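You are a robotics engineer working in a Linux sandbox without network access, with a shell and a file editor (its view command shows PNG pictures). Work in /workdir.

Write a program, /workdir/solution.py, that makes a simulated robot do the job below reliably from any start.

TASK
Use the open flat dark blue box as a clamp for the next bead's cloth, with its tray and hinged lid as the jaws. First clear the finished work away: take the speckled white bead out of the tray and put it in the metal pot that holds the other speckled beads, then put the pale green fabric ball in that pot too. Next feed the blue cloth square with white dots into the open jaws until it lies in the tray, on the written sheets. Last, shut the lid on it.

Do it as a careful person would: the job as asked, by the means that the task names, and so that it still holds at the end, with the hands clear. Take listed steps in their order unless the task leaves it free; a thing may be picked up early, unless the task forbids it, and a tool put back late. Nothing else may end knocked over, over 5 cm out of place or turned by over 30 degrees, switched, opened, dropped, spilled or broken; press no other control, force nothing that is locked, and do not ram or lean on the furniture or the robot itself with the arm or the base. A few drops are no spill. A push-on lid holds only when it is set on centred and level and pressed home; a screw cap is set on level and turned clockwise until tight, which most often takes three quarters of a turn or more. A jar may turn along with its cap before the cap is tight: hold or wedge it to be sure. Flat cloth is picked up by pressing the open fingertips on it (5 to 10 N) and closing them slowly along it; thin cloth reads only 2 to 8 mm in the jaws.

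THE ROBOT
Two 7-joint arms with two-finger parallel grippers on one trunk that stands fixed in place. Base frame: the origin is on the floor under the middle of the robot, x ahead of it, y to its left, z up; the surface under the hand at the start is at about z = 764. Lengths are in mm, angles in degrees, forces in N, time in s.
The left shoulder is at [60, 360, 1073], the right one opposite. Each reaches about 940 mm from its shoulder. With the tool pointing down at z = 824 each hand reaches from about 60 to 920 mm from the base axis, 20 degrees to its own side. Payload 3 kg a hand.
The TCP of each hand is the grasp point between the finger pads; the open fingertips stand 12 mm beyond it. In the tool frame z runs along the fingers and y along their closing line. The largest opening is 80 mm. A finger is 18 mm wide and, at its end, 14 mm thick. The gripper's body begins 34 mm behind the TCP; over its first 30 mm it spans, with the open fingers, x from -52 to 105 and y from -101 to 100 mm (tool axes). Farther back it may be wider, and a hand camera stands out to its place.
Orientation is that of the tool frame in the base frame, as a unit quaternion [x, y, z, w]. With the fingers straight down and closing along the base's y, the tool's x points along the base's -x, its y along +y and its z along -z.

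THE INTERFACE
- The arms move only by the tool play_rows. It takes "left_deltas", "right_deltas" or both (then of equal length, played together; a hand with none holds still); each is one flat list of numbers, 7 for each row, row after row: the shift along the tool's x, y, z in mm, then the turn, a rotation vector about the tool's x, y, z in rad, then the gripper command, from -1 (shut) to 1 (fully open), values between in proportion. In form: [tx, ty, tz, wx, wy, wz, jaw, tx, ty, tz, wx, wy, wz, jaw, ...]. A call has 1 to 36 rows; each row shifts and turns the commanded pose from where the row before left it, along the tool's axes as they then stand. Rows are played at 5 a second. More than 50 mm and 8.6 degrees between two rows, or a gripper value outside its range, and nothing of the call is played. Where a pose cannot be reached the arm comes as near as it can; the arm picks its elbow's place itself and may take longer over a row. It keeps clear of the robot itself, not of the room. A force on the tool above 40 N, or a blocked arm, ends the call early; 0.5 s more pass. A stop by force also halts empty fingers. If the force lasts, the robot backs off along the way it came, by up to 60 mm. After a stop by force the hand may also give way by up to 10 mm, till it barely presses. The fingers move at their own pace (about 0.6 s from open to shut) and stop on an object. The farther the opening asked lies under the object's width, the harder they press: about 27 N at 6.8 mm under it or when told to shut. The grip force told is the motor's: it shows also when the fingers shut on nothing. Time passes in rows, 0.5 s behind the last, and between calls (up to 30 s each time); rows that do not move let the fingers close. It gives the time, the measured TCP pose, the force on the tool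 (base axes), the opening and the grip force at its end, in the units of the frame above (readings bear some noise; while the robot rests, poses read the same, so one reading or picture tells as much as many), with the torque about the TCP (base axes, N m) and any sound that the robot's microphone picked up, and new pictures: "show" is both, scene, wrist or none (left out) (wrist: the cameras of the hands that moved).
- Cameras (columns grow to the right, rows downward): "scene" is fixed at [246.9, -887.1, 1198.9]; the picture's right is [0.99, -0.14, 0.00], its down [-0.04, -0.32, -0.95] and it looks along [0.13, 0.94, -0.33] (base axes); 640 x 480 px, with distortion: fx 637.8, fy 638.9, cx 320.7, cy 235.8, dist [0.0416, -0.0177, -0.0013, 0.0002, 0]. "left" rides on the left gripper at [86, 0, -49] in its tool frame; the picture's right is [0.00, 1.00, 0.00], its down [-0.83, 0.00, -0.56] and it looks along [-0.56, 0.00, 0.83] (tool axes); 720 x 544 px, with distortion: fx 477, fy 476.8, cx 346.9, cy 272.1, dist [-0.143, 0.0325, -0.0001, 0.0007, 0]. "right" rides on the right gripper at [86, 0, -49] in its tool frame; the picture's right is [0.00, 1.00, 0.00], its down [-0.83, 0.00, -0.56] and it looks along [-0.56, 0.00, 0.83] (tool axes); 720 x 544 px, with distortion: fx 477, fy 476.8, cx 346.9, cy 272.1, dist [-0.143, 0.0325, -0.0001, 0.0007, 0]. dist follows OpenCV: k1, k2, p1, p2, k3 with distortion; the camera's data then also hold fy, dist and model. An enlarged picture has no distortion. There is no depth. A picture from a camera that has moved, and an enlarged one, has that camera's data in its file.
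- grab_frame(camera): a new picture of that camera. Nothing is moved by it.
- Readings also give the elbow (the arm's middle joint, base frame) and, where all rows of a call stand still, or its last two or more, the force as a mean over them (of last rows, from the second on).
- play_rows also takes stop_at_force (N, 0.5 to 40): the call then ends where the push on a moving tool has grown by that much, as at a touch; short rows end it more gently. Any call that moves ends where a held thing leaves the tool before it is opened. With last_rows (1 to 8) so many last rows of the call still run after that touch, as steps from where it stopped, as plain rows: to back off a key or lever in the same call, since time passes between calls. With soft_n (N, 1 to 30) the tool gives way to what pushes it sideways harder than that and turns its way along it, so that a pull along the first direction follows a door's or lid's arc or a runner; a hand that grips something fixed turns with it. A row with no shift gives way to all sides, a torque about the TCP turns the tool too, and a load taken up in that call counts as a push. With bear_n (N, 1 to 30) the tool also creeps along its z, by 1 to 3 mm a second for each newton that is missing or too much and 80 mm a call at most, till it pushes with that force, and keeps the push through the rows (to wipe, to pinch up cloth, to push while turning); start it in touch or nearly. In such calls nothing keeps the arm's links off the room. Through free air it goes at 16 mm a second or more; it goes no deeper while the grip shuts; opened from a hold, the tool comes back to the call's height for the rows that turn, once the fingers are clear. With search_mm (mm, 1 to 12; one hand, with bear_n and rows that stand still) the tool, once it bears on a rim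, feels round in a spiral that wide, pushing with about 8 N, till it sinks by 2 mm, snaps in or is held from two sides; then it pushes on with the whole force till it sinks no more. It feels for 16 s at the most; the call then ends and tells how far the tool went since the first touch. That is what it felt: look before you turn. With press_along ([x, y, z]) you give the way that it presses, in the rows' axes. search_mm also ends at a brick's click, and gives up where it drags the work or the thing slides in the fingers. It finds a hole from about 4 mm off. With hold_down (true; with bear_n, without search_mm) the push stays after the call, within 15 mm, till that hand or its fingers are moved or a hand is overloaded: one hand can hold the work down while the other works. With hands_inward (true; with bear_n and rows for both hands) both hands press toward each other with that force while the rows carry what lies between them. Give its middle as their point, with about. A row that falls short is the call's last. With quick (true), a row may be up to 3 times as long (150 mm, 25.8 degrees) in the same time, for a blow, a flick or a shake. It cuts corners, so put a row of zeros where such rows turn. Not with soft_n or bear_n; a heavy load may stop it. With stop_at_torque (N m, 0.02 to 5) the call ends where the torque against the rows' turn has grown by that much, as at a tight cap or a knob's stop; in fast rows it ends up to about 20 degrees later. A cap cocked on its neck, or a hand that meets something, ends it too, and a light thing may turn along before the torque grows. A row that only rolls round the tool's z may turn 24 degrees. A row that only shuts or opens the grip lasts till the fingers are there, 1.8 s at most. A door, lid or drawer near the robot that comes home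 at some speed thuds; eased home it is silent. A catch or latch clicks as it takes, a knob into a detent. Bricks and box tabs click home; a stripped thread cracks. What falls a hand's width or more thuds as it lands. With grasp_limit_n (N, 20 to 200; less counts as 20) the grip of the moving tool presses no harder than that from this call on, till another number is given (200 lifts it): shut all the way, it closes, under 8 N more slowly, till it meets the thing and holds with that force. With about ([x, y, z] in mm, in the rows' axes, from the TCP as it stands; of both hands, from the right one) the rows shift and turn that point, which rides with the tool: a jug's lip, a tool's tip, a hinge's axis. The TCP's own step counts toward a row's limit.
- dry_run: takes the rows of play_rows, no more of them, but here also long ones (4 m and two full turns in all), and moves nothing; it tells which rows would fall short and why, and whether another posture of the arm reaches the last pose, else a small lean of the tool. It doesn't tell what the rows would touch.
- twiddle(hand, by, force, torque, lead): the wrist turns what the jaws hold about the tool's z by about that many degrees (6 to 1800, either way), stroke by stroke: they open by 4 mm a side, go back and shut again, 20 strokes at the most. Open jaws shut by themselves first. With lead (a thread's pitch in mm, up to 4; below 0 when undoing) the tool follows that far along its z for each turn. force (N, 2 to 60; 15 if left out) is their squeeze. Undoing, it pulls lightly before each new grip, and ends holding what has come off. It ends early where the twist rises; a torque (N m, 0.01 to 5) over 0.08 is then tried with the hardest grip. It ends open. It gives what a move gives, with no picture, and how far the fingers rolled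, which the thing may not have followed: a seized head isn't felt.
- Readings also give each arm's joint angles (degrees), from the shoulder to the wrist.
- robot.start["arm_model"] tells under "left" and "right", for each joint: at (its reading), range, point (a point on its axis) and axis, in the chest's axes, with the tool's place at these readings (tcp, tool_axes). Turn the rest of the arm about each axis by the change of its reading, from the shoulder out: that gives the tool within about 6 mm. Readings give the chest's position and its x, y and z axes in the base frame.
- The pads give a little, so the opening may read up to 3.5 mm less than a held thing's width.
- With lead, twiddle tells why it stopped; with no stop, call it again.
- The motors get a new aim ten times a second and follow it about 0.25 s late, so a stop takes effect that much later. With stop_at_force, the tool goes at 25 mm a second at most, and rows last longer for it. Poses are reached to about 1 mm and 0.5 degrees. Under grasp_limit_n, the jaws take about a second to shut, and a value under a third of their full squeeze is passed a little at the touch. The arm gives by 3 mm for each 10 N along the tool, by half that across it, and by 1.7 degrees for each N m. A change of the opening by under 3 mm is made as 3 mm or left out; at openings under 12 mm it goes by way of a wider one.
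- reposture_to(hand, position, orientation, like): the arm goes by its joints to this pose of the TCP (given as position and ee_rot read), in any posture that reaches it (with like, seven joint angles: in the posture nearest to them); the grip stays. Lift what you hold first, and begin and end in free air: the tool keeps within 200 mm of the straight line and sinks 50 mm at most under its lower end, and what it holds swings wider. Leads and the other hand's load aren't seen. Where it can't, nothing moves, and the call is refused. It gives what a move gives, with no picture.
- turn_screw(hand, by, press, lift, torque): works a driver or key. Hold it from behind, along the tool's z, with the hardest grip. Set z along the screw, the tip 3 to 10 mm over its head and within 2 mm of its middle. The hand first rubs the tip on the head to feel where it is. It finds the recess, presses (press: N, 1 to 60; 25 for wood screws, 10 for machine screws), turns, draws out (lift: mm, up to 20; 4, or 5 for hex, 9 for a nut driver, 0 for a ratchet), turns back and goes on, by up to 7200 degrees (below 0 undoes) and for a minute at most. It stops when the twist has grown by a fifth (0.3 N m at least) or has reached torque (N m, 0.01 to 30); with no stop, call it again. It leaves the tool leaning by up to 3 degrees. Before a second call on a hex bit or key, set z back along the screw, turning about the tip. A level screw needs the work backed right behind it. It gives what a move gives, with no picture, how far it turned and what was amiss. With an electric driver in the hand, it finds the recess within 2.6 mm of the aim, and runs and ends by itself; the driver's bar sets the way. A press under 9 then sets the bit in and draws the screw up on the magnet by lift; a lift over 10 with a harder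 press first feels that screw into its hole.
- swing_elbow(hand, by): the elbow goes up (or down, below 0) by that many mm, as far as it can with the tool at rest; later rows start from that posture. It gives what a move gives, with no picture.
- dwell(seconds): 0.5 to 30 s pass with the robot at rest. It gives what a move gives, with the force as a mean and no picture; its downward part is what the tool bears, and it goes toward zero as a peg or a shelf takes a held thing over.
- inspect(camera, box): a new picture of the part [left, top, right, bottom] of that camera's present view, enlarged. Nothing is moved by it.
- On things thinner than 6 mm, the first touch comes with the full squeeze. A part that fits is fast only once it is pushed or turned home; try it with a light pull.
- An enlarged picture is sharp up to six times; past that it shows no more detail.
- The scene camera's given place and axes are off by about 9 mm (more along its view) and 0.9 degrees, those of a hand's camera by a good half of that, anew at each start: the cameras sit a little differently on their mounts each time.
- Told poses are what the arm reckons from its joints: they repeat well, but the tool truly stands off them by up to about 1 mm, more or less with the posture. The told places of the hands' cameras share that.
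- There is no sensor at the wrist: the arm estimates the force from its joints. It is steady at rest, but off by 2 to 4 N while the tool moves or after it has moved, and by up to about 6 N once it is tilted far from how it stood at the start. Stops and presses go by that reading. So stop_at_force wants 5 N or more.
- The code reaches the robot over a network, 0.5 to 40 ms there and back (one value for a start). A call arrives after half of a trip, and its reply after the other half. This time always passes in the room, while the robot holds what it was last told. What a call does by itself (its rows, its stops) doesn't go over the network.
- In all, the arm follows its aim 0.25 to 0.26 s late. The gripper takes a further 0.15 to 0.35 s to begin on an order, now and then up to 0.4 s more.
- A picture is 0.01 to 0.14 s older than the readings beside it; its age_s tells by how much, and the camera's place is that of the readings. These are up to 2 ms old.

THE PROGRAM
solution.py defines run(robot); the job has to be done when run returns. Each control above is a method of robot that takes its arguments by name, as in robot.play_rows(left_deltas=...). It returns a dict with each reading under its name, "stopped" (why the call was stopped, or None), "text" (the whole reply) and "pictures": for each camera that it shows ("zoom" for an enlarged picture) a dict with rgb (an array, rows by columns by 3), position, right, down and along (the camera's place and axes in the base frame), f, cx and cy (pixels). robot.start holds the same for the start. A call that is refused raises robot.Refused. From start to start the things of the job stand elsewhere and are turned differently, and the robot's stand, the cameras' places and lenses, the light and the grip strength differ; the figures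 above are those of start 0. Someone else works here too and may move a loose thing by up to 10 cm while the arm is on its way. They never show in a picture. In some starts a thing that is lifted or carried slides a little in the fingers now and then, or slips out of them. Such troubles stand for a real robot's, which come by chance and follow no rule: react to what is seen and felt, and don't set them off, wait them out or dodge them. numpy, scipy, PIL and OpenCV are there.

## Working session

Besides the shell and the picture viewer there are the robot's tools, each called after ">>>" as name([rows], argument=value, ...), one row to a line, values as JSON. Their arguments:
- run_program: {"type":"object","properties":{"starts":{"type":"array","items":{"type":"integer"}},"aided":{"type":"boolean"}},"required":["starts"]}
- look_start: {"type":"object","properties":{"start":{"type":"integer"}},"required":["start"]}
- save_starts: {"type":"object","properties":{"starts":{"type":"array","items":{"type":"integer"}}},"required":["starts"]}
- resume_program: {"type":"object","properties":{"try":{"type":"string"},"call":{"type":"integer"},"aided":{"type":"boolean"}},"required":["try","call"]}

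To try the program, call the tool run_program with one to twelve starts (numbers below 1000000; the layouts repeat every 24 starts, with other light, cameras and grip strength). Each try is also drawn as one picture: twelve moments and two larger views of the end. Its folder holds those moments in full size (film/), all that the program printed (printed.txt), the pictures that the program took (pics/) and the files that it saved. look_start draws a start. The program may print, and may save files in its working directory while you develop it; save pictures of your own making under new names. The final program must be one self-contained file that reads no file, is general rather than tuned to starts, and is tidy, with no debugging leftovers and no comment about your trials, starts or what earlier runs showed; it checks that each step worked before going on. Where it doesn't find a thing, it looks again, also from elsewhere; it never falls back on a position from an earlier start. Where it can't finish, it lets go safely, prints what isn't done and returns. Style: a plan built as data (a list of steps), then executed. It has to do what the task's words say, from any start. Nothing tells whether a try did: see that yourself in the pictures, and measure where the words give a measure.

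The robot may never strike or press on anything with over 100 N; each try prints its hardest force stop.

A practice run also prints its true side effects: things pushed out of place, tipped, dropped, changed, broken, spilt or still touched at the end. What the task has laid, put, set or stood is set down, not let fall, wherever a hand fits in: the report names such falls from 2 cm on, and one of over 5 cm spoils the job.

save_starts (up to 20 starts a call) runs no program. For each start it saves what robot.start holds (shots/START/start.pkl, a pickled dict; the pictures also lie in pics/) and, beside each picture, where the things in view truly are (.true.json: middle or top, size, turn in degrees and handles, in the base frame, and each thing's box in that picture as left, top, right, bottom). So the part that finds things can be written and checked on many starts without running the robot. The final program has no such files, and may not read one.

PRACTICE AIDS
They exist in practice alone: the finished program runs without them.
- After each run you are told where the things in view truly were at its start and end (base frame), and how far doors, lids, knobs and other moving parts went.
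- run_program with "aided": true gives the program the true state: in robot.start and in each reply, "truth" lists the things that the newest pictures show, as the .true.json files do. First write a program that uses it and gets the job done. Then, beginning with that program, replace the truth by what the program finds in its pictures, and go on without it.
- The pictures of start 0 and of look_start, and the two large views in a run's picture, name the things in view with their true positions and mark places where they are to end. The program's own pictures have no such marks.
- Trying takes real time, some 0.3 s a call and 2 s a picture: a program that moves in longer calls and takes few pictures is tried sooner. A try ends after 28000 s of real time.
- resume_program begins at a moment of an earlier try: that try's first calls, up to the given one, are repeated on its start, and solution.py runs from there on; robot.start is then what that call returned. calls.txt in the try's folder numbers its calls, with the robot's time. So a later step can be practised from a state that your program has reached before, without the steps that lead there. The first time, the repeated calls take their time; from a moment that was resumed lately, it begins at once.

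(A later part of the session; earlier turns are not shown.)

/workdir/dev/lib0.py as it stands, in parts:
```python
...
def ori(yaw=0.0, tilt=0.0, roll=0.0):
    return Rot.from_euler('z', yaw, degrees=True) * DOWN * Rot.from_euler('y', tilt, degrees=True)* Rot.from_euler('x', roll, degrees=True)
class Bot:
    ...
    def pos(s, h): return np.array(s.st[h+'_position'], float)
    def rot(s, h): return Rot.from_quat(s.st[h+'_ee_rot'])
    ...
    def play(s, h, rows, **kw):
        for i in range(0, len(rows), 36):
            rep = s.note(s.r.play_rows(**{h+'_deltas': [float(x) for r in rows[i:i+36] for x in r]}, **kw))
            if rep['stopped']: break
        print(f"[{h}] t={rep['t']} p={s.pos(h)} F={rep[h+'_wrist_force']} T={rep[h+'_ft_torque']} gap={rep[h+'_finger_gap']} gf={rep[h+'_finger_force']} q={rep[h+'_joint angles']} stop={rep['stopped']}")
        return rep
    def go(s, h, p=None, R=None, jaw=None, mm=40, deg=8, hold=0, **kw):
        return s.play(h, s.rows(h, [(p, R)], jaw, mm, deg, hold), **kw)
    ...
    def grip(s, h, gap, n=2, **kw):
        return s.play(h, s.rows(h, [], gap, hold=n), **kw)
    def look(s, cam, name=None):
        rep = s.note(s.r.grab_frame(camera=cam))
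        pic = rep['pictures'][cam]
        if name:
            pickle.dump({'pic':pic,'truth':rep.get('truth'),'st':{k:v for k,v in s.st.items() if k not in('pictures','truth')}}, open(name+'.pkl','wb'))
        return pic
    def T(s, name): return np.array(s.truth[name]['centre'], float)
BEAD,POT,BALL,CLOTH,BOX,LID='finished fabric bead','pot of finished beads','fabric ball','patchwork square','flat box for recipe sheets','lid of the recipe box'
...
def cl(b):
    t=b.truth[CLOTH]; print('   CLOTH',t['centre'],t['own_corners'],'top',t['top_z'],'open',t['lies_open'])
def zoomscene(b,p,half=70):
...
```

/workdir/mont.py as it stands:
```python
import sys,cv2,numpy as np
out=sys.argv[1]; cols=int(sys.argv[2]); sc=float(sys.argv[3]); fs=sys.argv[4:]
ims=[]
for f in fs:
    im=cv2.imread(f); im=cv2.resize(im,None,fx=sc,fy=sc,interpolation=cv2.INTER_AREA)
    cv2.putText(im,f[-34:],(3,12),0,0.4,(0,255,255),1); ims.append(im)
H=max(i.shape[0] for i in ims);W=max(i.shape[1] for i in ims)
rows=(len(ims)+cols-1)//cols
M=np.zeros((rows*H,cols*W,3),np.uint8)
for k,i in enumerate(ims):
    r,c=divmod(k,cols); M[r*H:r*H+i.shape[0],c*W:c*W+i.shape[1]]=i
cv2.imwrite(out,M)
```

>>> resume_program(try="003_start0", call=34, aided=true)

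```text
start 0: the program ran to its end; ended at 67 s after 28 calls; force stops 2, the hardest at 84 N; side effects: none; picture: runs/004_start0/film.png
truly, at the start (base frame, mm): finished fabric bead middle [388.0, 141.0, 777.0], turned -91.0 degrees; pot of finished beads middle [271.0, -281.0, 790.0], turned -91.0 degrees; fabric ball middle [655.0, 31.0, 781.0], turned -90.0 degrees; patchwork square middle [370.0, 390.0, 760.0], its own corners [[311.0, 441.0, 760.0], [319.0, 331.0, 760.0], [429.0, 339.0, 760.0], [421.0, 449.0, 760.0]], 100% lying open; flat box for recipe sheets middle [410.0, 170.0, 766.0], turned -90.0 degrees; lid of the recipe box middle [502.0, 170.0, 837.0], turned to 110.0 degrees (shut 0.0, open 110.0); sewing box lid middle [642.0, -281.0, 813.0], turned to -0.0 degrees (shut 0.0, open 93.0); bail of the small aluminium pot middle [775.0, -156.0, 828.0], turned to -0.0 degrees (shut 0.0, open 165.0); fabric scrap middle [680.0, -76.0, 766.0], its own corners [[677.0, -71.0, 766.0], [675.0, -81.0, 766.0], [682.0, -84.0, 766.0], [685.0, -70.0, 767.0]], 100% lying open; stray fabric scrap middle [634.0, -9.0, 766.0], its own corners [[628.0, 5.0, 766.0], [627.0, -17.0, 766.0], [639.0, -18.0, 766.0], [640.0, -7.0, 766.0]], 100% lying open; leather thimble middle [666.0, -25.0, 772.0], turned -82.0 degrees; fabric scrap middle [685.0, -81.0, 766.0], its own corners [[683.0, -77.0, 767.0], [681.0, -85.0, 766.0], [687.0, -86.0, 766.0], [689.0, -77.0, 766.0]], 100% lying open; fabric scrap middle [681.0, -69.0, 766.0], its own corners [[677.0, -68.0, 766.0], [677.0, -72.0, 766.0], [686.0, -69.0, 766.0], [682.0, -65.0, 766.0]], 100% lying open; fabric scrap middle [688.0, -64.0, 766.0], its own corners [[685.0, -60.0, 766.0],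 [685.0, -69.0, 766.0], [690.0, -68.0, 766.0], [692.0, -59.0, 766.0]], 100% lying open; fabric scrap middle [698.0, -86.0, 766.0], its own corners [[692.0, -81.0, 766.0], [699.0, -90.0, 766.0], [702.0, -91.0, 766.0], [700.0, -83.0, 766.0]], 100% lying open; fabric scrap middle [695.0, -74.0, 766.0], its own corners [[686.0, -69.0, 767.0], [684.0, -78.0, 766.0], [703.0, -79.0, 766.0], [709.0, -70.0, 766.0]], 100% lying open
truly, at the end (base frame, mm): finished fabric bead middle [292.0, -274.0, 791.0], turned -56.0 degrees; pot of finished beads middle [273.0, -280.0, 790.0], turned -91.0 degrees; fabric ball middle [255.0, -285.0, 799.0], turned -163.0 degrees; patchwork square middle [367.0, 389.0, 760.0], its own corners [[313.0, 439.0, 760.0], [316.0, 335.0, 760.0], [420.0, 337.0, 760.0], [418.0, 444.0, 760.0]], 100% lying open; flat box for recipe sheets middle [410.0, 170.0, 766.0], turned -90.0 degrees; lid of the recipe box middle [502.0, 170.0, 837.0], turned to 110.0 degrees (shut 0.0, open 110.0); recipe sheet middle [410.0, 176.0, 764.0], its own corners [[352.0, 241.0, 764.0], [352.0, 111.0, 764.0], [467.0, 111.0, 764.0], [467.0, 241.0, 764.0]], 100% lying open; recipe sheet middle [410.0, 175.0, 764.0], its own corners [[353.0, 241.0, 764.0], [352.0, 111.0, 764.0], [467.0, 110.0, 764.0], [468.0, 240.0, 764.0]], 100% lying open; small thread reel middle [617.0, -412.0, 898.0], turned -90.0 degrees; wound bobbin middle [649.0, -415.0, 943.0], turned -90.0 degrees; bail of the pot of finished beads middle [272.0, -331.0, 822.0], turned to -0.0 degrees (shut 0.0, open 165.0); sewing box lid middle [642.0, -281.0, 813.0], turned to -0.0 degrees (shut 0.0, open 93.0); empty bobbin middle [651.0, -457.0, 943.0], turned -90.0 degrees; finished fabric bead middle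 [296.0, -254.0, 777.0], turned -170.0 degrees; finished fabric bead middle [272.0, -280.0, 777.0], turned 169.0 degrees; top drawer of the notions chest middle [682.0, -460.0, 945.0], slid to 0.0 (shut 0.0, open 140.0)
truly, parts that move: lid of the recipe box turns from 0 (shut) to 110 (open) degrees: 110 at the start, 110 to 110 on the way, 110 at the end; sewing box lid turns from 0 (shut) to 93 (open) degrees: -0 at the start, -0 to -0 on the way, -0 at the end; bail of the small aluminium pot turns from 0 (shut) to 165 (open) degrees: -0 at the start, -0 to -0 on the way, -0 at the end; bail of the pot of finished beads turns from 0 (shut) to 165 (open) degrees: -0 at the start, -0 to -0 on the way, -0 at the end; top drawer of the notions chest slides from 0 (shut) to 140 (open) mm: 0 at the start, 0 to 0 on the way, 0 at the end; second drawer of the notions chest slides from 0 (shut) to 140 (open) mm: 0 at the start, 0 to 0 on the way, 0 at the end
0]
chest position: [-0.1, 0.1, 1073.2]
chest axes: [[1.0, 0.0, 0.0001], [0.0, 1.0, 0.0], [-0.0001, 0.0, 1.0]]
stops so far: 2, the hardest at 84 N
stopped in row 1 (left hand): the force on the tool passed its limit at 56 N (the readings are from after the stop); the commanded pose is now the measured one
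   CLOTH [367.0, 389.0, 760.0] [[310.0, 440.0, 760.0], [317.0, 331.0, 760.0], [425.0, 338.0, 760.0], [418.0, 447.0, 760.0]] top 760.0 open 1.0
[left] t=53.0 p=[371. 390. 803.] F=[1.0, -1.9, -1.1] T=[0.12, 0.17, -0.13] gap=0.0 gf=18.4 q=[6.6, 3.7, -10.2, 170.4, 6.5, 5.7, -6.2] stop=None
   CLOTH [367.0, 389.0, 760.0] [[313.0, 439.0, 760.0], [316.0, 335.0, 760.0], [420.0, 337.0, 760.0], [418.0, 444.0, 760.0]] top 760.0 open 1.0
[left] t=54.7 p=[371.7 390.1 843.6] F=[0.6, -0.8, -2.3] T=[0.03, 0.12, -0.14] gap=0.0 gf=18.4 q=[5.1, -7.7, -12.6, 171.7, -6.2, 15.7, 2.4] stop=None
   CLOTH [367.0, 389.0, 760.0] [[313.0, 439.0, 760.0], [316.0, 335.0, 760.0], [420.0, 337.0, 760.0], [418.0, 444.0, 760.0]] top 760.0 open 1.0
[left] t=58.3 p=[409.9 169.9 843.5] F=[0.9, 1.1, -1.1] T=[-0.21, 0.17, 0.05] gap=0.0 gf=18.6 q=[22.4, 3.6, 5.9, 156.4, -1.3, 20.3, 29.5] stop=None
   CLOTH [367.0, 389.0, 760.0] [[313.0, 439.0, 760.0], [316.0, 335.0, 760.0], [420.0, 337.0, 760.0], [418.0, 444.0, 760.0]] top 760.0 open 1.0
[left] t=60.4 p=[410.  170.1 783.4] F=[-0.4, -0.5, 0.9] T=[-0.01, 0.04, -0.12] gap=0.0 gf=18.8 q=[23.9, 15.7, 3.4, 154.6, -5.4, 9.9, 32.4] stop=None
[left] t=61.8 p=[410.9 170.1 777.4] F=[0.1, -1.0, -0.9] T=[0.04, 0.0, 0.01] gap=0.0 gf=18.5 q=[23.5, 17.0, 3.5, 154.5, -5.3, 8.1, 32.1] stop=stopped in row 4 (left hand): the force on the tool changed by as much as was asked; the commanded pose now lies on the row's line, as far along as the tool got
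   CLOTH [367.0, 389.0, 760.0] [[313.0, 439.0, 760.0], [316.0, 335.0, 760.0], [420.0, 337.0, 760.0], [418.0, 444.0, 760.0]] top 760.0 open 1.0
[left] t=64.3 p=[410.7 169.9 777.6] F=[0.1, -1.0, -1.6] T=[0.03, -0.01, -0.01] gap=33.9 gf=0.1 q=[23.6, 16.9, 3.5, 154.6, -5.3, 8.1, 32.1] stop=None
[left] t=65.5 p=[409.6 170.3 800. ] F=[1.1, -0.4, -1.4] T=[0.0, 0.2, -0.13] gap=33.9 gf=0.1 q=[22.4, 12.2, 5.1, 155.8, -4.0, 11.6, 31.1] stop=None
[left] t=66.6 p=[390.1 169.3 899.6] F=[0.5, 0.1, -1.3] T=[-0.06, 0.09, -0.07] gap=33.9 gf=0.0 q=[22.2, -9.6, 8.4, 159.8, 3.3, 29.2, 27.6] stop=None
   CLOTH [367.0, 389.0, 760.0] [[313.0, 439.0, 760.0], [316.0, 335.0, 760.0], [420.0, 337.0, 760.0], [418.0, 444.0, 760.0]] top 760.0 open 1.0
```

```bash
cd /workdir; grep -vE '^(left_|right_|chest|t:)' runs/004_start0/printed.txt | cut -c1-330 | head -30; R=runs/004_start0/pics; ls $R | grep png | tr '\n' ' '; python3 mont.py v/a.png 3 0.7 $(ls $R/*.png | tail -n 14 | head -6)
```

```text
[left] t=46.2 p=[369.6 379.9 949.6] F=[0.9, 0.2, 0.8] T=[-0.03, 0.31, -0.01] gap=30.6 gf=0.1 q=[1.2, -32.0, -5.8, 169.4, -4.7, 42.7, -0.2] stop=None
   CLOTH [370.0, 390.0, 760.0] [[311.0, 441.0, 760.0], [319.0, 331.0, 760.0], [429.0, 339.0, 760.0], [421.0, 449.0, 760.0]] top 760.0 open 1.0
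[left] t=47.8 p=[371.  390.1 789.9] F=[0.3, -1.4, -0.8] T=[0.21, 0.14, -0.01] gap=30.6 gf=0.1 q=[2.1, 7.4, -4.2, 169.6, 11.9, 2.8, -10.1] stop=None
[left] t=49.9 p=[371.  389.9 773.4] F=[0.8, -1.2, -0.4] T=[0.02, 0.17, -0.13] gap=30.6 gf=0.1 q=[-2.7, 12.0, 1.0, 168.5, 13.9, -0.8, -11.8] stop=stopped in row 8 (left hand): the force on the tool changed by as much as was asked; the commanded pose now lies on the row's line, as far along as the tool got
[left] t=51.0 p=[371.4 390.1 774. ] F=[1.3, -0.9, 1.1] T=[0.02, 0.04, -0.25] gap=30.6 gf=0.0 q=[-2.6, 11.9, 0.9, 168.5, 13.9, -0.9, -11.8] stop=stopped in row 4 (left hand): the force on the tool passed its limit at 84 N (the readings are from after the stop); the commanded pose is now the measured one
left joints allow a turn about the tool's z of: [260.0, -170.0]
stops so far: 1, the hardest at 84 N
stopped in row 4 (left hand): the force on the tool passed its limit at 84 N (the readings are from after the stop); the commanded pose is now the measured one
   CLOTH [368.0, 389.0, 760.0] [[309.0, 440.0, 760.0], [317.0, 331.0, 760.0], [426.0, 339.0, 760.0], [419.0, 448.0, 760.0]] top 760.0 open 1.0
[left] t=51.6 p=[371.6 390.1 773.3] F=[1.2, -0.7, 1.7] T=[0.05, -0.01, -0.25] gap=24.4 gf=0.0 q=[-2.5, 12.1, 0.8, 168.4, 13.8, -0.7, -11.8] stop=stopped in row 1 (left hand): the force on the tool passed its limit at 56 N (the readings are from after the stop); the commanded pose is now the measured one
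left joints allow a turn about the tool's z of: [260.0, -170.0]
stops so far: 2, the hardest at 84 N
stopped in row 1 (left hand): the force on the tool passed its limit at 56 N (the readings are from after the stop); the commanded pose is now the measured one
   CLOTH [367.0, 389.0, 760.0] [[310.0, 440.0, 760.0], [317.0, 331.0, 760.0], [425.0, 338.0, 760.0], [418.0, 447.0, 760.0]] top 760.0 open 1.0
[left] t=53.0 p=[371. 390. 803.] F=[1.0, -1.9, -1.1] T=[0.12, 0.17, -0.13] gap=0.0 gf=18.4 q=[6.6, 3.7, -10.2, 170.4, 6.5, 5.7, -6.2] stop=None
   CLOTH [367.0, 389.0, 760.0] [[313.0, 439.0, 760.0], [316.0, 335.0, 760.0], [420.0, 337.0, 760.0], [418.0, 444.0, 760.0]] top 760.0 open 1.0
[left] t=54.7 p=[371.7 390.1 843.6] F=[0.6, -0.8, -2.3] T=[0.03, 0.12, -0.14] gap=0.0 gf=18.4 q=[5.1, -7.7, -12.6, 171.7, -6.2, 15.7, 2.4] stop=None
   CLOTH [367.0, 389.0, 760.0] [[313.0, 439.0, 760.0], [316.0, 335.0, 760.0], [420.0, 337.0, 760.0], [418.0, 444.0, 760.0]] top 760.0 open 1.0
[left] t=58.3 p=[409.9 169.9 843.5] F=[0.9, 1.1, -1.1] T=[-0.21, 0.17, 0.05] gap=0.0 gf=18.6 q=[22.4, 3.6, 5.9, 156.4, -1.3, 20.3, 29.5] stop=None
   CLOTH [367.0, 389.0, 760.0] [[313.0, 439.0, 760.0], [316.0, 335.0, 760.0], [420.0, 337.0, 760.0], [418.0, 444.0, 760.0]] top 760.0 open 1.0
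[left] t=60.4 p=[410.  170.1 783.4] F=[-0.4, -0.5, 0.9] T=[-0.01, 0.04, -0.12] gap=0.0 gf=18.8 q=[23.9, 15.7, 3.4, 154.6, -5.4, 9.9, 32.4] stop=None
[left] t=61.8 p=[410.9 170.1 777.4] F=[0.1, -1.0, -0.9] T=[0.04, 0.0, 0.01] gap=0.0 gf=18.5 q=[23.5, 17.0, 3.5, 154.5, -5.3, 8.1, 32.1] stop=stopped in row 4 (left hand): the force on the tool changed by as much as was asked; the commanded pose now lies on the row's line, as far along as the tool got
   CLOTH [367.0, 389.0, 760.0] [[313.0, 439.0, 760.0], [316.0, 335.0, 760.0], [420.0, 337.0, 760.0], [418.0, 444.0, 760.0]] top 760.0 open 1.0
[left] t=64.3 p=[410.7 169.9 777.6] F=[0.1, -1.0, -1.6] T=[0.03, -0.01, -0.01] gap=33.9 gf=0.1 q=[23.6, 16.9, 3.5, 154.6, -5.3, 8.1, 32.1] stop=None
[left] t=65.5 p=[409.6 170.3 800. ] F=[1.1, -0.4, -1.4] T=[0.0, 0.2, -0.13] gap=33.9 gf=0.1 q=[22.4, 12.2, 5.1, 155.8, -4.0, 11.6, 31.1] stop=None
[left] t=66.6 p=[390.1 169.3 899.6] F=[0.5, 0.1, -1.3] T=[-0.06, 0.09, -0.07] gap=33.9 gf=0.0 q=[22.2, -9.6, 8.4, 159.8, 3.3, 29.2, 27.6] stop=None
   CLOTH [367.0, 389.0, 760.0] [[313.0, 439.0, 760.0], [316.0, 335.0, 760.0], [420.0, 337.0, 760.0], [418.0, 444.0, 760.0]] top 760.0 open 1.0
044_left.png 049_left.png 051_left.png 052_scene.png 053_zoom.png 055_left.png 056_zoom.png 058_left.png 059_zoom.png 062_left.png 063_zoom.png 066_left.png 067_zoom.png 072_left.png 073_zoom.png 
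```

View /workdir/v/a.png

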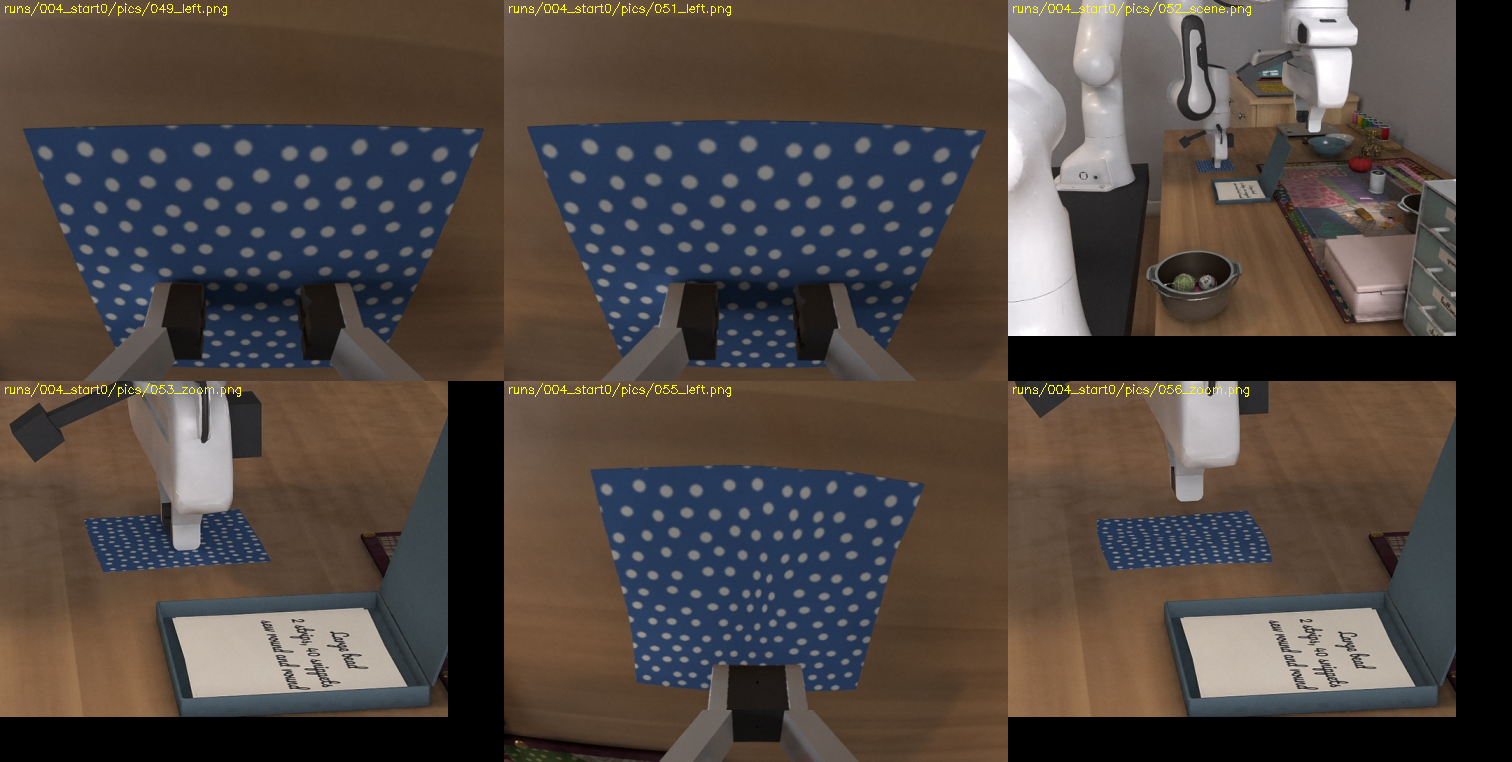

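```bash
cd /workdir; cat > dev/kin.py <<'E'
import pickle,numpy as np
from scipy.spatial.transform import Rotation as Rot
np.set_printoptions(precision=2, suppress=True, linewidth=160)
M=pickle.load(open('/workdir/shots/0/start.pkl','rb'))['arm_model']
def fk(h,q):
    m=M[h]; R=np.eye(3); t=np.zeros(3); A=[];P=[]
    for i in range(7):
        a=np.array(m['axis'][i]); a/=np.linalg.norm(a); p=np.array(m['point'][i])
        A.append(R@a); P.append(R@p+t+[0,0,1073])
        Ri=Rot.from_rotvec(a*np.radians(q[i]-m['at'][i])).as_matrix()
        t=t+R@(p-Ri@p); R=R@Ri
    tcp=R@np.array(m['tcp'])+t+[0,0,1073]; Rt=R@np.array(m['tool_axes']).T
    J=np.array([np.r_[np.cross(a,tcp-p)/1000,a*0.3] for a,p in zip(A,P)]).T
    return tcp,Rt,J,P
def smin(h,q): return np.linalg.svd(fk(h,q)[2],compute_uv=False)[-1]
def ik(h,p,R,q0,n=200,pull=0.05):
    q=np.array(q0,float); rg=np.array(M[h]['range'])
    for i in range(n):
        t,Rt,J,_=fk(h,q)
        e=np.r_[(np.array(p)-t)/1000,0.3*Rot.from_matrix(R.as_matrix()@Rt.T).as_rotvec()]
        Jp=J.T@np.linalg.inv(J@J.T+1e-5*np.eye(6))
        dq=np.degrees(Jp@e)
        if i<n-30: dq+=pull*(np.eye(7)-Jp@J)@((np.array(q0)-q)*[0,0,1,0,1,0,0])
        q=np.clip(q+dq*min(1,8/max(1e-9,abs(dq).max())),rg[:,0],rg[:,1])
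    return q,np.linalg.norm(e)*1000
if __name__=='__main__':
    for h,q in [('left',[-2.7,12,1,168.5,13.9,-0.8,-11.8]),('left',[23.5,17,3.5,154.5,-5.3,8.1,32.1]),('right',[13.4,.2,7,168.3,0,38.6,-.8]),('right',[42,36.7,14,114.6,-17,30.7,38]),('left',[2.1,-42.5,-1.8,148.1,-1.3,74.4,1.1])]:
        print(fk(h,q)[0],smin(h,q))
    exec(open('/workdir/dev/lib0.py').read())
    np.set_printoptions(precision=0)
    for x in (280,320,370,410,470):
      for a in (-20,0,10,20,30):
        q,e=ik('left',[x,360,773],ori(0,a),[0,0,0,150,0,30,0])
        print(x,a,q,round(e,1),round(smin('left',q),3))
    print('swung')
    for x in (280,320,370,410):
      for s in (-30,-45,-60):
        q,e=ik('left',[x,360,773],ori(0,0),[s,40,-s,160,s,30,0],pull=0)
        print(x,s,q,round(e,1),round(smin('left',q),3),fk('left',q)[3][3])
E
python3 dev/kin.py
```

```text
[371.18 390.12 773.6 ] 0.0365761098637966
[411.14 170.3  777.37] 0.06258165443994176
[ 271.03 -281.46  804.55] 0.1355224963465824
[390.26 139.7  780.99] 0.13038651275187485
[ 387.44  360.76 1130.69] 0.1699556887141892
280 -20 [ -0.  29.   0. 174.   0. -33.  -0.] 84.3 0.097
280 0 [ -0.   4.   0. 174.   0.  -9.  -0.] 123.9 0.023
280 10 [ -0.   4.   0. 174.  -0.   7.   0.] 55.2 0.031
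280 20 [ -0.   6.  -0. 172.  -0.  22.   0.] 0.0 0.082
280 30 [ -0.   9.  -0. 166.  -0.  35.   0.] 0.0 0.136
320 -20 [ -0.  26.   0. 174.   0. -33.  -0.] 53.8 0.093
320 0 [ -0.   9.   0. 174.   0.  -6.  -0.] 36.8 0.034
320 10 [  0.   8.  -0. 172.  -0.  11.   0.] 0.0 0.048
320 20 [ -0.   9.  -0. 166.  -0.  25.   0.] 0.0 0.099
320 30 [ -0.  12.  -0. 159.  -0.  39.   0.] 0.0 0.149
370 -20 [ -0.  24.   0. 174.   0. -33.   0.] 30.5 0.09
370 0 [ -0.  12.  -0. 169.   0.  -1.   0.] 0.0 0.039
370 10 [  0.  11.  -0. 164.  -0.  15.   0.] 0.0 0.069
370 20 [ -0.  13.  -0. 157.  -0.  30.   0.] 0.0 0.118
370 30 [ -0.  17.  -0. 150.  -0.  43.   0.] 0.0 0.161
410 -20 [ -0.  23.   0. 169.  -0. -33.   0.] 0.0 0.087
410 0 [ -0.  14.  -0. 162.  -0.   3.   0.] 0.0 0.049
410 10 [ -0.  14.  -0. 157.  -0.  19.   0.] 0.0 0.085
410 20 [ -0.  17.  -0. 150.  -0.  33.   0.] 0.0 0.131
410 30 [ -0.  20.  -0. 143.  -0.  47.   0.] 0.0 0.158
470 -20 [ -0.  24.   0. 160.  -0. -25.   0.] 0.0 0.077
470 0 [ -0.  19.  -0. 152.  -0.   9.   0.] 0.0 0.069
470 10 [ -0.  20.  -0. 146.  -0.  24.   0.] 0.0 0.107
470 20 [ -0.  22.  -0. 139.  -0.  39.   0.] 0.0 0.151
470 30 [ -0.  26.  -0. 131.  -0.  52.   0.] 0.0 0.15
swung
280 -30 [ 43.  22. -59. 174. -72. -20.  57.] 5.9 0.028 [ 223.  303. 1350.]
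280 -45 [ -19.   12.   -3.  167. -109.   -1.   87.] 0.0 0.018 [ 199.  413. 1364.]
280 -60 [ -62.   14.   36.  170. -102.    9.   76.] 0.0 0.036 [ 170.  463. 1362.]
320 -30 [ 10.  11. -22. 174. -43.  -6.  31.] 1.5 0.023 [ 199.  367. 1368.]
320 -45 [-22.  12.   2. 168. -81.   0.  62.] 0.0 0.019 [ 199.  412. 1364.]
320 -60 [-58.  16.  36. 167. -88.   9.  65.] 0.0 0.035 [ 181.  463. 1359.]
370 -30 [-14.  13.   3. 166. -42.   1.  31.] 0.0 0.027 [ 207.  393. 1363.]
370 -45 [-33.  15.  18. 164. -61.   5.  45.] 0.0 0.029 [ 204.  424. 1359.]
370 -60 [-57.  19.  39. 161. -74.  13.  54.] 0.0 0.042 [ 193.  471. 1350.]
410 -30 [-22.  16.  13. 160. -38.   6.  28.] 0.0 0.039 [ 217.  405. 1356.]
410 -45 [-38.  18.  25. 158. -54.   9.  40.] 0.0 0.042 [ 214.  436. 1351.]
410 -60 [-57.  23.  41. 156. -67.  16.  49.] 0.0 0.053 [ 205.  480. 1340.]
```

```bash
cd /workdir; cat > dev/e3.py <<'E'
def run(robot):
    b = Bot(robot); h='left'
    R=ori(4,20)
    b.go(h,[370,380,950],R,jaw=30)
    b.look(h); cl(b)
    c=b.T(CLOTH); box=np.array([410,170,766.])
    b.go(h,[c[0],c[1],790],R)
    b.go(h,[c[0],c[1],765],R,mm=3,stop_at_force=5)
    dn=[float(x) for x in R.inv().apply([0,0,-1])]
    rep=b.grip(h,30,n=4,bear_n=7,press_along=dn); 
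    rows=[[0,0,0,0,0,0,g/40-1] for g in (26,22,18,14,10,6,0,0,0)]
    rep=b.play(h,rows,bear_n=7,press_along=dn); b.jaw[h]=0; print(rep['text'])
    b.look(h); cl(b); zoomscene(b,[390,300,780])
    p=b.pos(h)
    b.go(h,p+[0,0,30],mm=8)
    b.look(h); cl(b); zoomscene(b,[390,300,780])
    b.go(h,p+[0,0,70],mm=8)
    b.look(h); cl(b); zoomscene(b,[390,300,780])
    b.go(h,[box[0],box[1],p[2]+70],ori(0,10),mm=15)
    b.look(h); cl(b); zoomscene(b,[410,170,780])
    b.go(h,[box[0],box[1],p[2]+10],mm=8)
    b.go(h,[box[0],box[1],p[2]-3],mm=3,stop_at_force=5)
    b.look(h); cl(b); zoomscene(b,[410,170,780])
    rows=[[0,0,0,0,0,0,g/40-1] for g in (6,12,18,24,30,34,34)]
    rep=b.play(h,rows); b.jaw[h]=34
    b.go(h,[box[0],box[1],800],mm=8)
    b.go(h,[box[0]-20,box[1],900])
    b.look(h); cl(b); zoomscene(b,[410,170,780])
E
cat dev/lib0.py dev/e3.py > solution.py
```

```text
(no output)
```

>>> resume_program(try="003_start0", call=34, aided=true)

```text
start 0: the program ran to its end; ended at 67 s after 27 calls; force stops 1, the hardest at 55 N; side effects: none; picture: runs/005_start0/film.png
truly, at the start (base frame, mm): finished fabric bead middle [388.0, 141.0, 777.0], turned -91.0 degrees; pot of finished beads middle [271.0, -281.0, 790.0], turned -91.0 degrees; fabric ball middle [655.0, 31.0, 781.0], turned -90.0 degrees; patchwork square middle [370.0, 390.0, 760.0], its own corners [[311.0, 441.0, 760.0], [319.0, 331.0, 760.0], [429.0, 339.0, 760.0], [421.0, 449.0, 760.0]], 100% lying open; flat box for recipe sheets middle [410.0, 170.0, 766.0], turned -90.0 degrees; lid of the recipe box middle [502.0, 170.0, 837.0], turned to 110.0 degrees (shut 0.0, open 110.0); sewing box lid middle [642.0, -281.0, 813.0], turned to -0.0 degrees (shut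 0.0, open 93.0); bail of the small aluminium pot middle [775.0, -156.0, 828.0], turned to -0.0 degrees (shut 0.0, open 165.0); fabric scrap middle [680.0, -76.0, 766.0], its own corners [[677.0, -71.0, 766.0], [675.0, -81.0, 766.0], [682.0, -84.0, 766.0], [685.0, -70.0, 767.0]], 100% lying open; stray fabric scrap middle [634.0, -9.0, 766.0], its own corners [[628.0, 5.0, 766.0], [627.0, -17.0, 766.0], [639.0, -18.0, 766.0], [640.0, -7.0, 766.0]], 100% lying open; leather thimble middle [666.0, -25.0, 772.0], turned -82.0 degrees; fabric scrap middle [685.0, -81.0, 766.0], its own corners [[683.0, -77.0, 767.0], [681.0, -85.0, 766.0], [687.0, -86.0, 766.0], [689.0, -77.0, 766.0]], 100% lying open; fabric scrap middle [681.0, -69.0, 766.0], its own corners [[677.0, -68.0, 766.0], [677.0, -72.0, 766.0], [686.0, -69.0, 766.0], [682.0, -65.0, 766.0]], 100% lying open; fabric scrap middle [688.0, -64.0, 766.0], its own corners [[685.0, -60.0, 766.0], [685.0, -69.0, 766.0], [690.0, -68.0, 766.0], [692.0, -59.0, 766.0]], 100% lying open; fabric scrap middle [698.0, -86.0, 766.0], its own corners [[692.0, -81.0, 766.0], [699.0, -90.0, 766.0], [702.0, -91.0, 766.0], [700.0, -83.0, 766.0]], 100% lying open; fabric scrap middle [695.0, -74.0, 766.0], its own corners [[686.0, -69.0, 767.0], [684.0, -78.0, 766.0], [703.0, -79.0, 766.0], [709.0, -70.0, 766.0]], 100% lying open
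truly, at the end (base frame, mm): finished fabric bead middle [292.0, -274.0, 791.0], turned -56.0 degrees; pot of finished beads middle [273.0, -280.0, 790.0], turned -91.0 degrees; fabric ball middle [255.0, -285.0, 799.0], turned -163.0 degrees; patchwork square middle [370.0, 390.0, 760.0], its own corners [[311.0, 441.0, 760.0], [319.0, 331.0, 760.0], [429.0, 339.0, 760.0], [421.0, 449.0, 760.0]], 100% lying open; flat box for recipe sheets middle [410.0, 170.0, 766.0], turned -90.0 degrees; lid of the recipe box middle [502.0, 170.0, 837.0], turned to 110.0 degrees (shut 0.0, open 110.0); recipe sheet middle [410.0, 170.0, 764.0], its own corners [[351.0, 234.0, 764.0], [354.0, 104.0, 764.0], [469.0, 106.0, 764.0], [466.0, 236.0, 764.0]], 100% lying open; recipe sheet middle [410.0, 170.0, 764.0], its own corners [[354.0, 236.0, 764.0], [351.0, 106.0, 764.0], [466.0, 104.0, 764.0], [469.0, 234.0, 764.0]], 100% lying open; small thread reel middle [617.0, -412.0, 898.0], turned -90.0 degrees; wound bobbin middle [649.0, -415.0, 943.0], turned -90.0 degrees; bail of the pot of finished beads middle [272.0, -331.0, 822.0], turned to -0.0 degrees (shut 0.0, open 165.0); sewing box lid middle [642.0, -281.0, 813.0], turned to -0.0 degrees (shut 0.0, open 93.0); empty bobbin middle [651.0, -457.0, 943.0], turned -90.0 degrees; finished fabric bead middle [296.0, -254.0, 777.0], turned -170.0 degrees; finished fabric bead middle [272.0, -280.0, 777.0], turned 169.0 degrees; top drawer of the notions chest middle [682.0, -460.0, 945.0], slid to 0.0 (shut 0.0, open 140.0)
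truly, parts that move: lid of the recipe box turns from 0 (shut) to 110 (open) degrees: 110 at the start, 110 to 110 on the way, 110 at the end; sewing box lid turns from 0 (shut) to 93 (open) degrees: -0 at the start, -0 to -0 on the way, -0 at the end; bail of the small aluminium pot turns from 0 (shut) to 165 (open) degrees: -0 at the start, -0 to -0 on the way, -0 at the end; bail of the pot of finished beads turns from 0 (shut) to 165 (open) degrees: -0 at the start, -0 to -0 on the way, -0 at the end; top drawer of the notions chest slides from 0 (shut) to 140 (open) mm: 0 at the start, 0 to 0 on the way, 0 at the end
0.0]
chest position: [-0.0, 0.1, 1073.2]
chest axes: [[1.0, 0.0, 0.0], [0.0, 1.0, 0.0], [0.0, 0.0, 1.0]]
stops so far: 1, the hardest at 55 N
stopped in row 1 (left hand): the force on the tool passed its limit at 55 N (the readings are from after the stop); the commanded pose is now the measured one
   CLOTH [370.0, 390.0, 760.0] [[311.0, 441.0, 760.0], [319.0, 331.0, 760.0], [429.0, 339.0, 760.0], [421.0, 449.0, 760.0]] top 760.0 open 1.0
[left] t=53.2 p=[373.5 390.3 805.6] F=[1.6, -1.0, -2.6] T=[0.01, 0.41, -0.22] gap=0.0 gf=20.8 q=[1.1, 6.6, -6.1, 157.7, 0.6, 35.5, -1.5] stop=None
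   CLOTH [370.0, 390.0, 760.0] [[311.0, 441.0, 760.0], [319.0, 331.0, 760.0], [429.0, 339.0, 760.0], [421.0, 449.0, 760.0]] top 760.0 open 1.0
[left] t=55.0 p=[373.4 389.9 846.1] F=[0.5, -0.9, -1.5] T=[0.04, 0.18, -0.07] gap=0.0 gf=20.8 q=[1.0, -1.4, -6.4, 158.2, -0.8, 43.0, -0.5] stop=None
   CLOTH [370.0, 390.0, 760.0] [[311.0, 441.0, 760.0], [319.0, 331.0, 760.0], [429.0, 339.0, 760.0], [421.0, 449.0, 760.0]] top 760.0 open 1.0
[left] t=58.6 p=[409.5 170.  845.8] F=[-1.1, 0.0, 0.1] T=[-0.12, 0.02, 0.08] gap=0.0 gf=21.0 q=[17.5, 5.2, 9.9, 150.6, 6.7, 33.2, 21.5] stop=None
   CLOTH [370.0, 390.0, 760.0] [[311.0, 441.0, 760.0], [319.0, 331.0, 760.0], [429.0, 339.0, 760.0], [421.0, 449.0, 760.0]] top 760.0 open 1.0
[left] t=60.7 p=[410.  170.3 785.5] F=[-0.9, -0.3, 0.4] T=[-0.1, 0.1, -0.09] gap=0.0 gf=21.2 q=[18.0, 16.2, 9.0, 149.4, 5.2, 23.5, 22.0] stop=None
[left] t=62.2 p=[409.9 170.  778.6] F=[1.0, -0.6, -0.1] T=[0.05, 0.29, -0.02] gap=0.0 gf=21.2 q=[18.1, 17.4, 8.9, 149.2, 4.9, 22.4, 22.1] stop=stopped in row 5 (left hand): the force on the tool changed by as much as was asked; the commanded pose now lies on the row's line, as far along as the tool got
   CLOTH [370.0, 390.0, 760.0] [[311.0, 441.0, 760.0], [319.0, 331.0, 760.0], [429.0, 339.0, 760.0], [421.0, 449.0, 760.0]] top 760.0 open 1.0
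[left] t=64.8 p=[409.8 169.9 778.8] F=[1.2, -0.7, -1.1] T=[0.05, 0.28, -0.02] gap=34.1 gf=0.1 q=[18.1, 17.4, 8.9, 149.2, 4.9, 22.5, 22.1] stop=None
[left] t=65.9 p=[410.1 170.2 799.1] F=[0.3, -2.1, -0.4] T=[0.25, 0.21, -0.01] gap=34.1 gf=0.0 q=[17.8, 13.6, 9.3, 149.9, 5.5, 25.5, 21.9] stop=None
[left] t=67.0 p=[389.9 169.4 900.2] F=[-0.1, -0.6, -0.4] T=[-0.05, 0.11, -0.02] gap=34.1 gf=0.1 q=[17.9, -6.4, 11.0, 153.4, 9.0, 41.7, 21.6] stop=None
   CLOTH [370.0, 390.0, 760.0] [[311.0, 441.0, 760.0], [319.0, 331.0, 760.0], [429.0, 339.0, 760.0], [421.0, 449.0, 760.0]] top 760.0 open 1.0
```

```bash
cd /workdir; head -40 runs/005_start0/printed.txt | cut -c1-330; cat runs/005_start0/calls.txt | tail -28 | head -10; cat runs/004_start0/calls.txt | tail -28 | head -10
```

```text
[left] t=46.2 p=[369.2 379.7 949.9] F=[0.5, -0.2, 0.7] T=[-0.04, 0.27, 0.0] gap=30.6 gf=0.1 q=[1.4, -19.0, -5.2, 155.8, -1.8, 63.1, 2.0] stop=None
   CLOTH [370.0, 390.0, 760.0] [[311.0, 441.0, 760.0], [319.0, 331.0, 760.0], [429.0, 339.0, 760.0], [421.0, 449.0, 760.0]] top 760.0 open 1.0
[left] t=47.8 p=[370.6 389.5 791. ] F=[0.0, -1.7, -0.9] T=[0.25, 0.1, -0.07] gap=30.6 gf=0.1 q=[1.0, 9.6, -5.8, 157.5, 1.2, 33.0, -2.4] stop=None
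[left] t=49.7 p=[372.  390.3 776.1] F=[-0.3, -1.3, -0.7] T=[0.1, 0.09, -0.19] gap=30.6 gf=0.0 q=[0.8, 12.8, -5.5, 156.8, 2.0, 30.4, -2.6] stop=stopped in row 7 (left hand): the force on the tool changed by as much as was asked; the commanded pose now lies on the row's line, as far along as the tool got
[left] t=51.0 p=[372.6 390.  776.1] F=[-1.0, -0.8, 0.9] T=[0.0, -0.14, -0.25] gap=30.6 gf=0.2 q=[0.8, 12.9, -5.5, 156.6, 2.1, 30.5, -2.6] stop=None
[left] t=51.9 p=[373.1 390.  775.7] F=[0.5, -1.9, 0.2] T=[0.11, 0.06, -0.28] gap=24.9 gf=0.0 q=[0.8, 12.9, -5.5, 156.6, 2.0, 30.3, -2.5] stop=stopped in row 1 (left hand): the force on the tool passed its limit at 55 N (the readings are from after the stop); the commanded pose is now the measured one
t: 51.9
left_position: [373.1, 390.0, 775.7]
left_ee_rot: [-0.035, 0.984, -0.006, -0.172]
left_wrist_force: [0.5, -1.9, 0.2]
left_ft_torque: [0.11, 0.06, -0.28]
left_finger_gap: 24.9
left_finger_force: 0.0
left_joint angles: [0.8, 12.9, -5.5, 156.6, 2.0, 30.3, -2.5]
left_elbow: [210.9, 366.1, 1363.0]
right_position: [450.8, -250.0, 1048.8]
right_ee_rot: [-0.002, 1.0, 0.002, -0.004]
right_wrist_force: [-1.6, -0.5, 0.1]
right_ft_torque: [0.18, -0.06, 0.06]
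right_finger_gap: 43.6
right_finger_force: 0.1
right_joint angles: [1.8, -23.7, 13.2, 146.0, 6.6, 57.7, 10.2]
right_elbow: [6.1, -342.9, 1395.0]
left joints allow a turn about the tool's z of: [250.0, -160.0]
chest position: [-0.0, 0.1, 1073.2]
chest axes: [[1.0, 0.0, 0.0], [0.0, 1.0, 0.0], [0.0, 0.0, 1.0]]
stops so far: 1, the hardest at 55 N
stopped in row 1 (left hand): the force on the tool passed its limit at 55 N (the readings are from after the stop); the commanded pose is now the measured one
   CLOTH [370.0, 390.0, 760.0] [[311.0, 441.0, 760.0], [319.0, 331.0, 760.0], [429.0, 339.0, 760.0], [421.0, 449.0, 760.0]] top 760.0 open 1.0
[left] t=53.2 p=[373.5 390.3 805.6] F=[1.6, -1.0, -2.6] T=[0.01, 0.41, -0.22] gap=0.0 gf=20.8 q=[1.1, 6.6, -6.1, 157.7, 0.6, 35.5, -1.5] stop=None
   CLOTH [370.0, 390.0, 760.0] [[311.0, 441.0, 760.0], [319.0, 331.0, 760.0], [429.0, 339.0, 760.0], [421.0, 449.0, 760.0]] top 760.0 open 1.0
[left] t=55.0 p=[373.4 389.9 846.1] F=[0.5, -0.9, -1.5] T=[0.04, 0.18, -0.07] gap=0.0 gf=20.8 q=[1.0, -1.4, -6.4, 158.2, -0.8, 43.0, -0.5] stop=None
   CLOTH [370.0, 390.0, 760.0] [[311.0, 441.0, 760.0], [319.0, 331.0, 760.0], [429.0, 339.0, 760.0], [421.0, 449.0, 760.0]] top 760.0 open 1.0
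[left] t=58.6 p=[409.5 170.  845.8] F=[-1.1, 0.0, 0.1] T=[-0.12, 0.02, 0.08] gap=0.0 gf=21.0 q=[17.5, 5.2, 9.9, 150.6, 6.7, 33.2, 21.5] stop=None
   CLOTH [370.0, 390.0, 760.0] [[311.0, 441.0, 760.0], [319.0, 331.0, 760.0], [429.0, 339.0, 760.0], [421.0, 449.0, 760.0]] top 760.0 open 1.0
[left] t=60.7 p=[410.  170.3 785.5] F=[-0.9, -0.3, 0.4] T=[-0.1, 0.1, -0.09] gap=0.0 gf=21.2 q=[18.0, 16.2, 9.0, 149.4, 5.2, 23.5, 22.0] stop=None
[left] t=62.2 p=[409.9 170.  778.6] F=[1.0, -0.6, -0.1] T=[0.05, 0.29, -0.02] gap=0.0 gf=21.2 q=[18.1, 17.4, 8.9, 149.2, 4.9, 22.4, 22.1] stop=stopped in row 5 (left hand): the force on the tool changed by as much as was asked; the commanded pose now lies on the row's line, as far along as the tool got
   CLOTH [370.0, 390.0, 760.0] [[311.0, 441.0, 760.0], [319.0, 331.0, 760.0], [429.0, 339.0, 760.0], [421.0, 449.0, 760.0]] top 760.0 open 1.0
[left] t=64.8 p=[409.8 169.9 778.8] F=[1.2, -0.7, -1.1] T=[0.05, 0.28, -0.02] gap=34.1 gf=0.1 q=[18.1, 17.4, 8.9, 149.2, 4.9, 22.5, 22.1] stop=None
[left] t=65.9 p=[410.1 170.2 799.1] F=[0.3, -2.1, -0.4] T=[0.25, 0.21, -0.01] gap=34.1 gf=0.0 q=[17.8, 13.6, 9.3, 149.9, 5.5, 25.5, 21.9] stop=None
34 44.9 s play_rows
35 46.2 s play_rows
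36 46.2 s grab_frame
37 47.8 s play_rows
38 49.7 s play_rows
39 51.0 s play_rows
40 51.9 s play_rows
41 51.9 s grab_frame
42 51.9 s grab_frame
43 51.9 s inspect
35 46.2 s play_rows
36 46.2 s grab_frame
37 47.8 s play_rows
38 49.9 s play_rows
39 51.0 s play_rows
40 51.0 s grab_frame
41 51.6 s play_rows
42 51.6 s grab_frame
43 51.6 s grab_frame
44 51.6 s inspect
```

```bash
cd /workdir; cat >> dev/lib0.py <<'E'
def nudge(b,h,d,n=1,hold=0,**kw):
    j=float(np.clip(b.jaw[h]/40-1,-1,1)); v=b.rot(h).inv().apply(np.array(d,float)/n)
    return b.play(h,[[*v,0,0,0,j]]*n+[[0,0,0,0,0,0,j]]*hold,**kw)
E
cat > dev/e4.py <<'E'
def run(robot):
    b = Bot(robot); h='left'
    R=ori(4,20)
    b.go(h,[370,500,850],R,jaw=30)
    b.go(h,[370,500,782],R,hold=3)
    for i in range(9):
        rep=nudge(b,h,[0,0,-1],n=1,hold=3)
    print(rep['text'])
    nudge(b,h,[0,0,5],hold=3)
    dn=[float(x) for x in R.inv().apply([0,0,-1])]
    b.grip(h,30,n=8,bear_n=7,press_along=dn)
    b.grip(h,30,n=3)
    b.go(h,[370,500,800],R)
    b.go(h,[370,390,800],R)
    b.go(h,[370,390,782],R,hold=3)
    for i in range(9):
        rep=nudge(b,h,[0,0,-1],n=1,hold=3)
        if rep['stopped']: break
    b.look(h); cl(b)
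    for g in (26,22,18,14,10,6,0):
        rep=b.grip(h,g,n=2)
    b.look(h); cl(b); zoomscene(b,[390,300,780])
    p=b.pos(h)
    b.go(h,p+[0,0,30],mm=8)
    b.look(h); cl(b); zoomscene(b,[390,300,780])
E
cat dev/lib0.py dev/e4.py > solution.py
```

```text
(no output)
```

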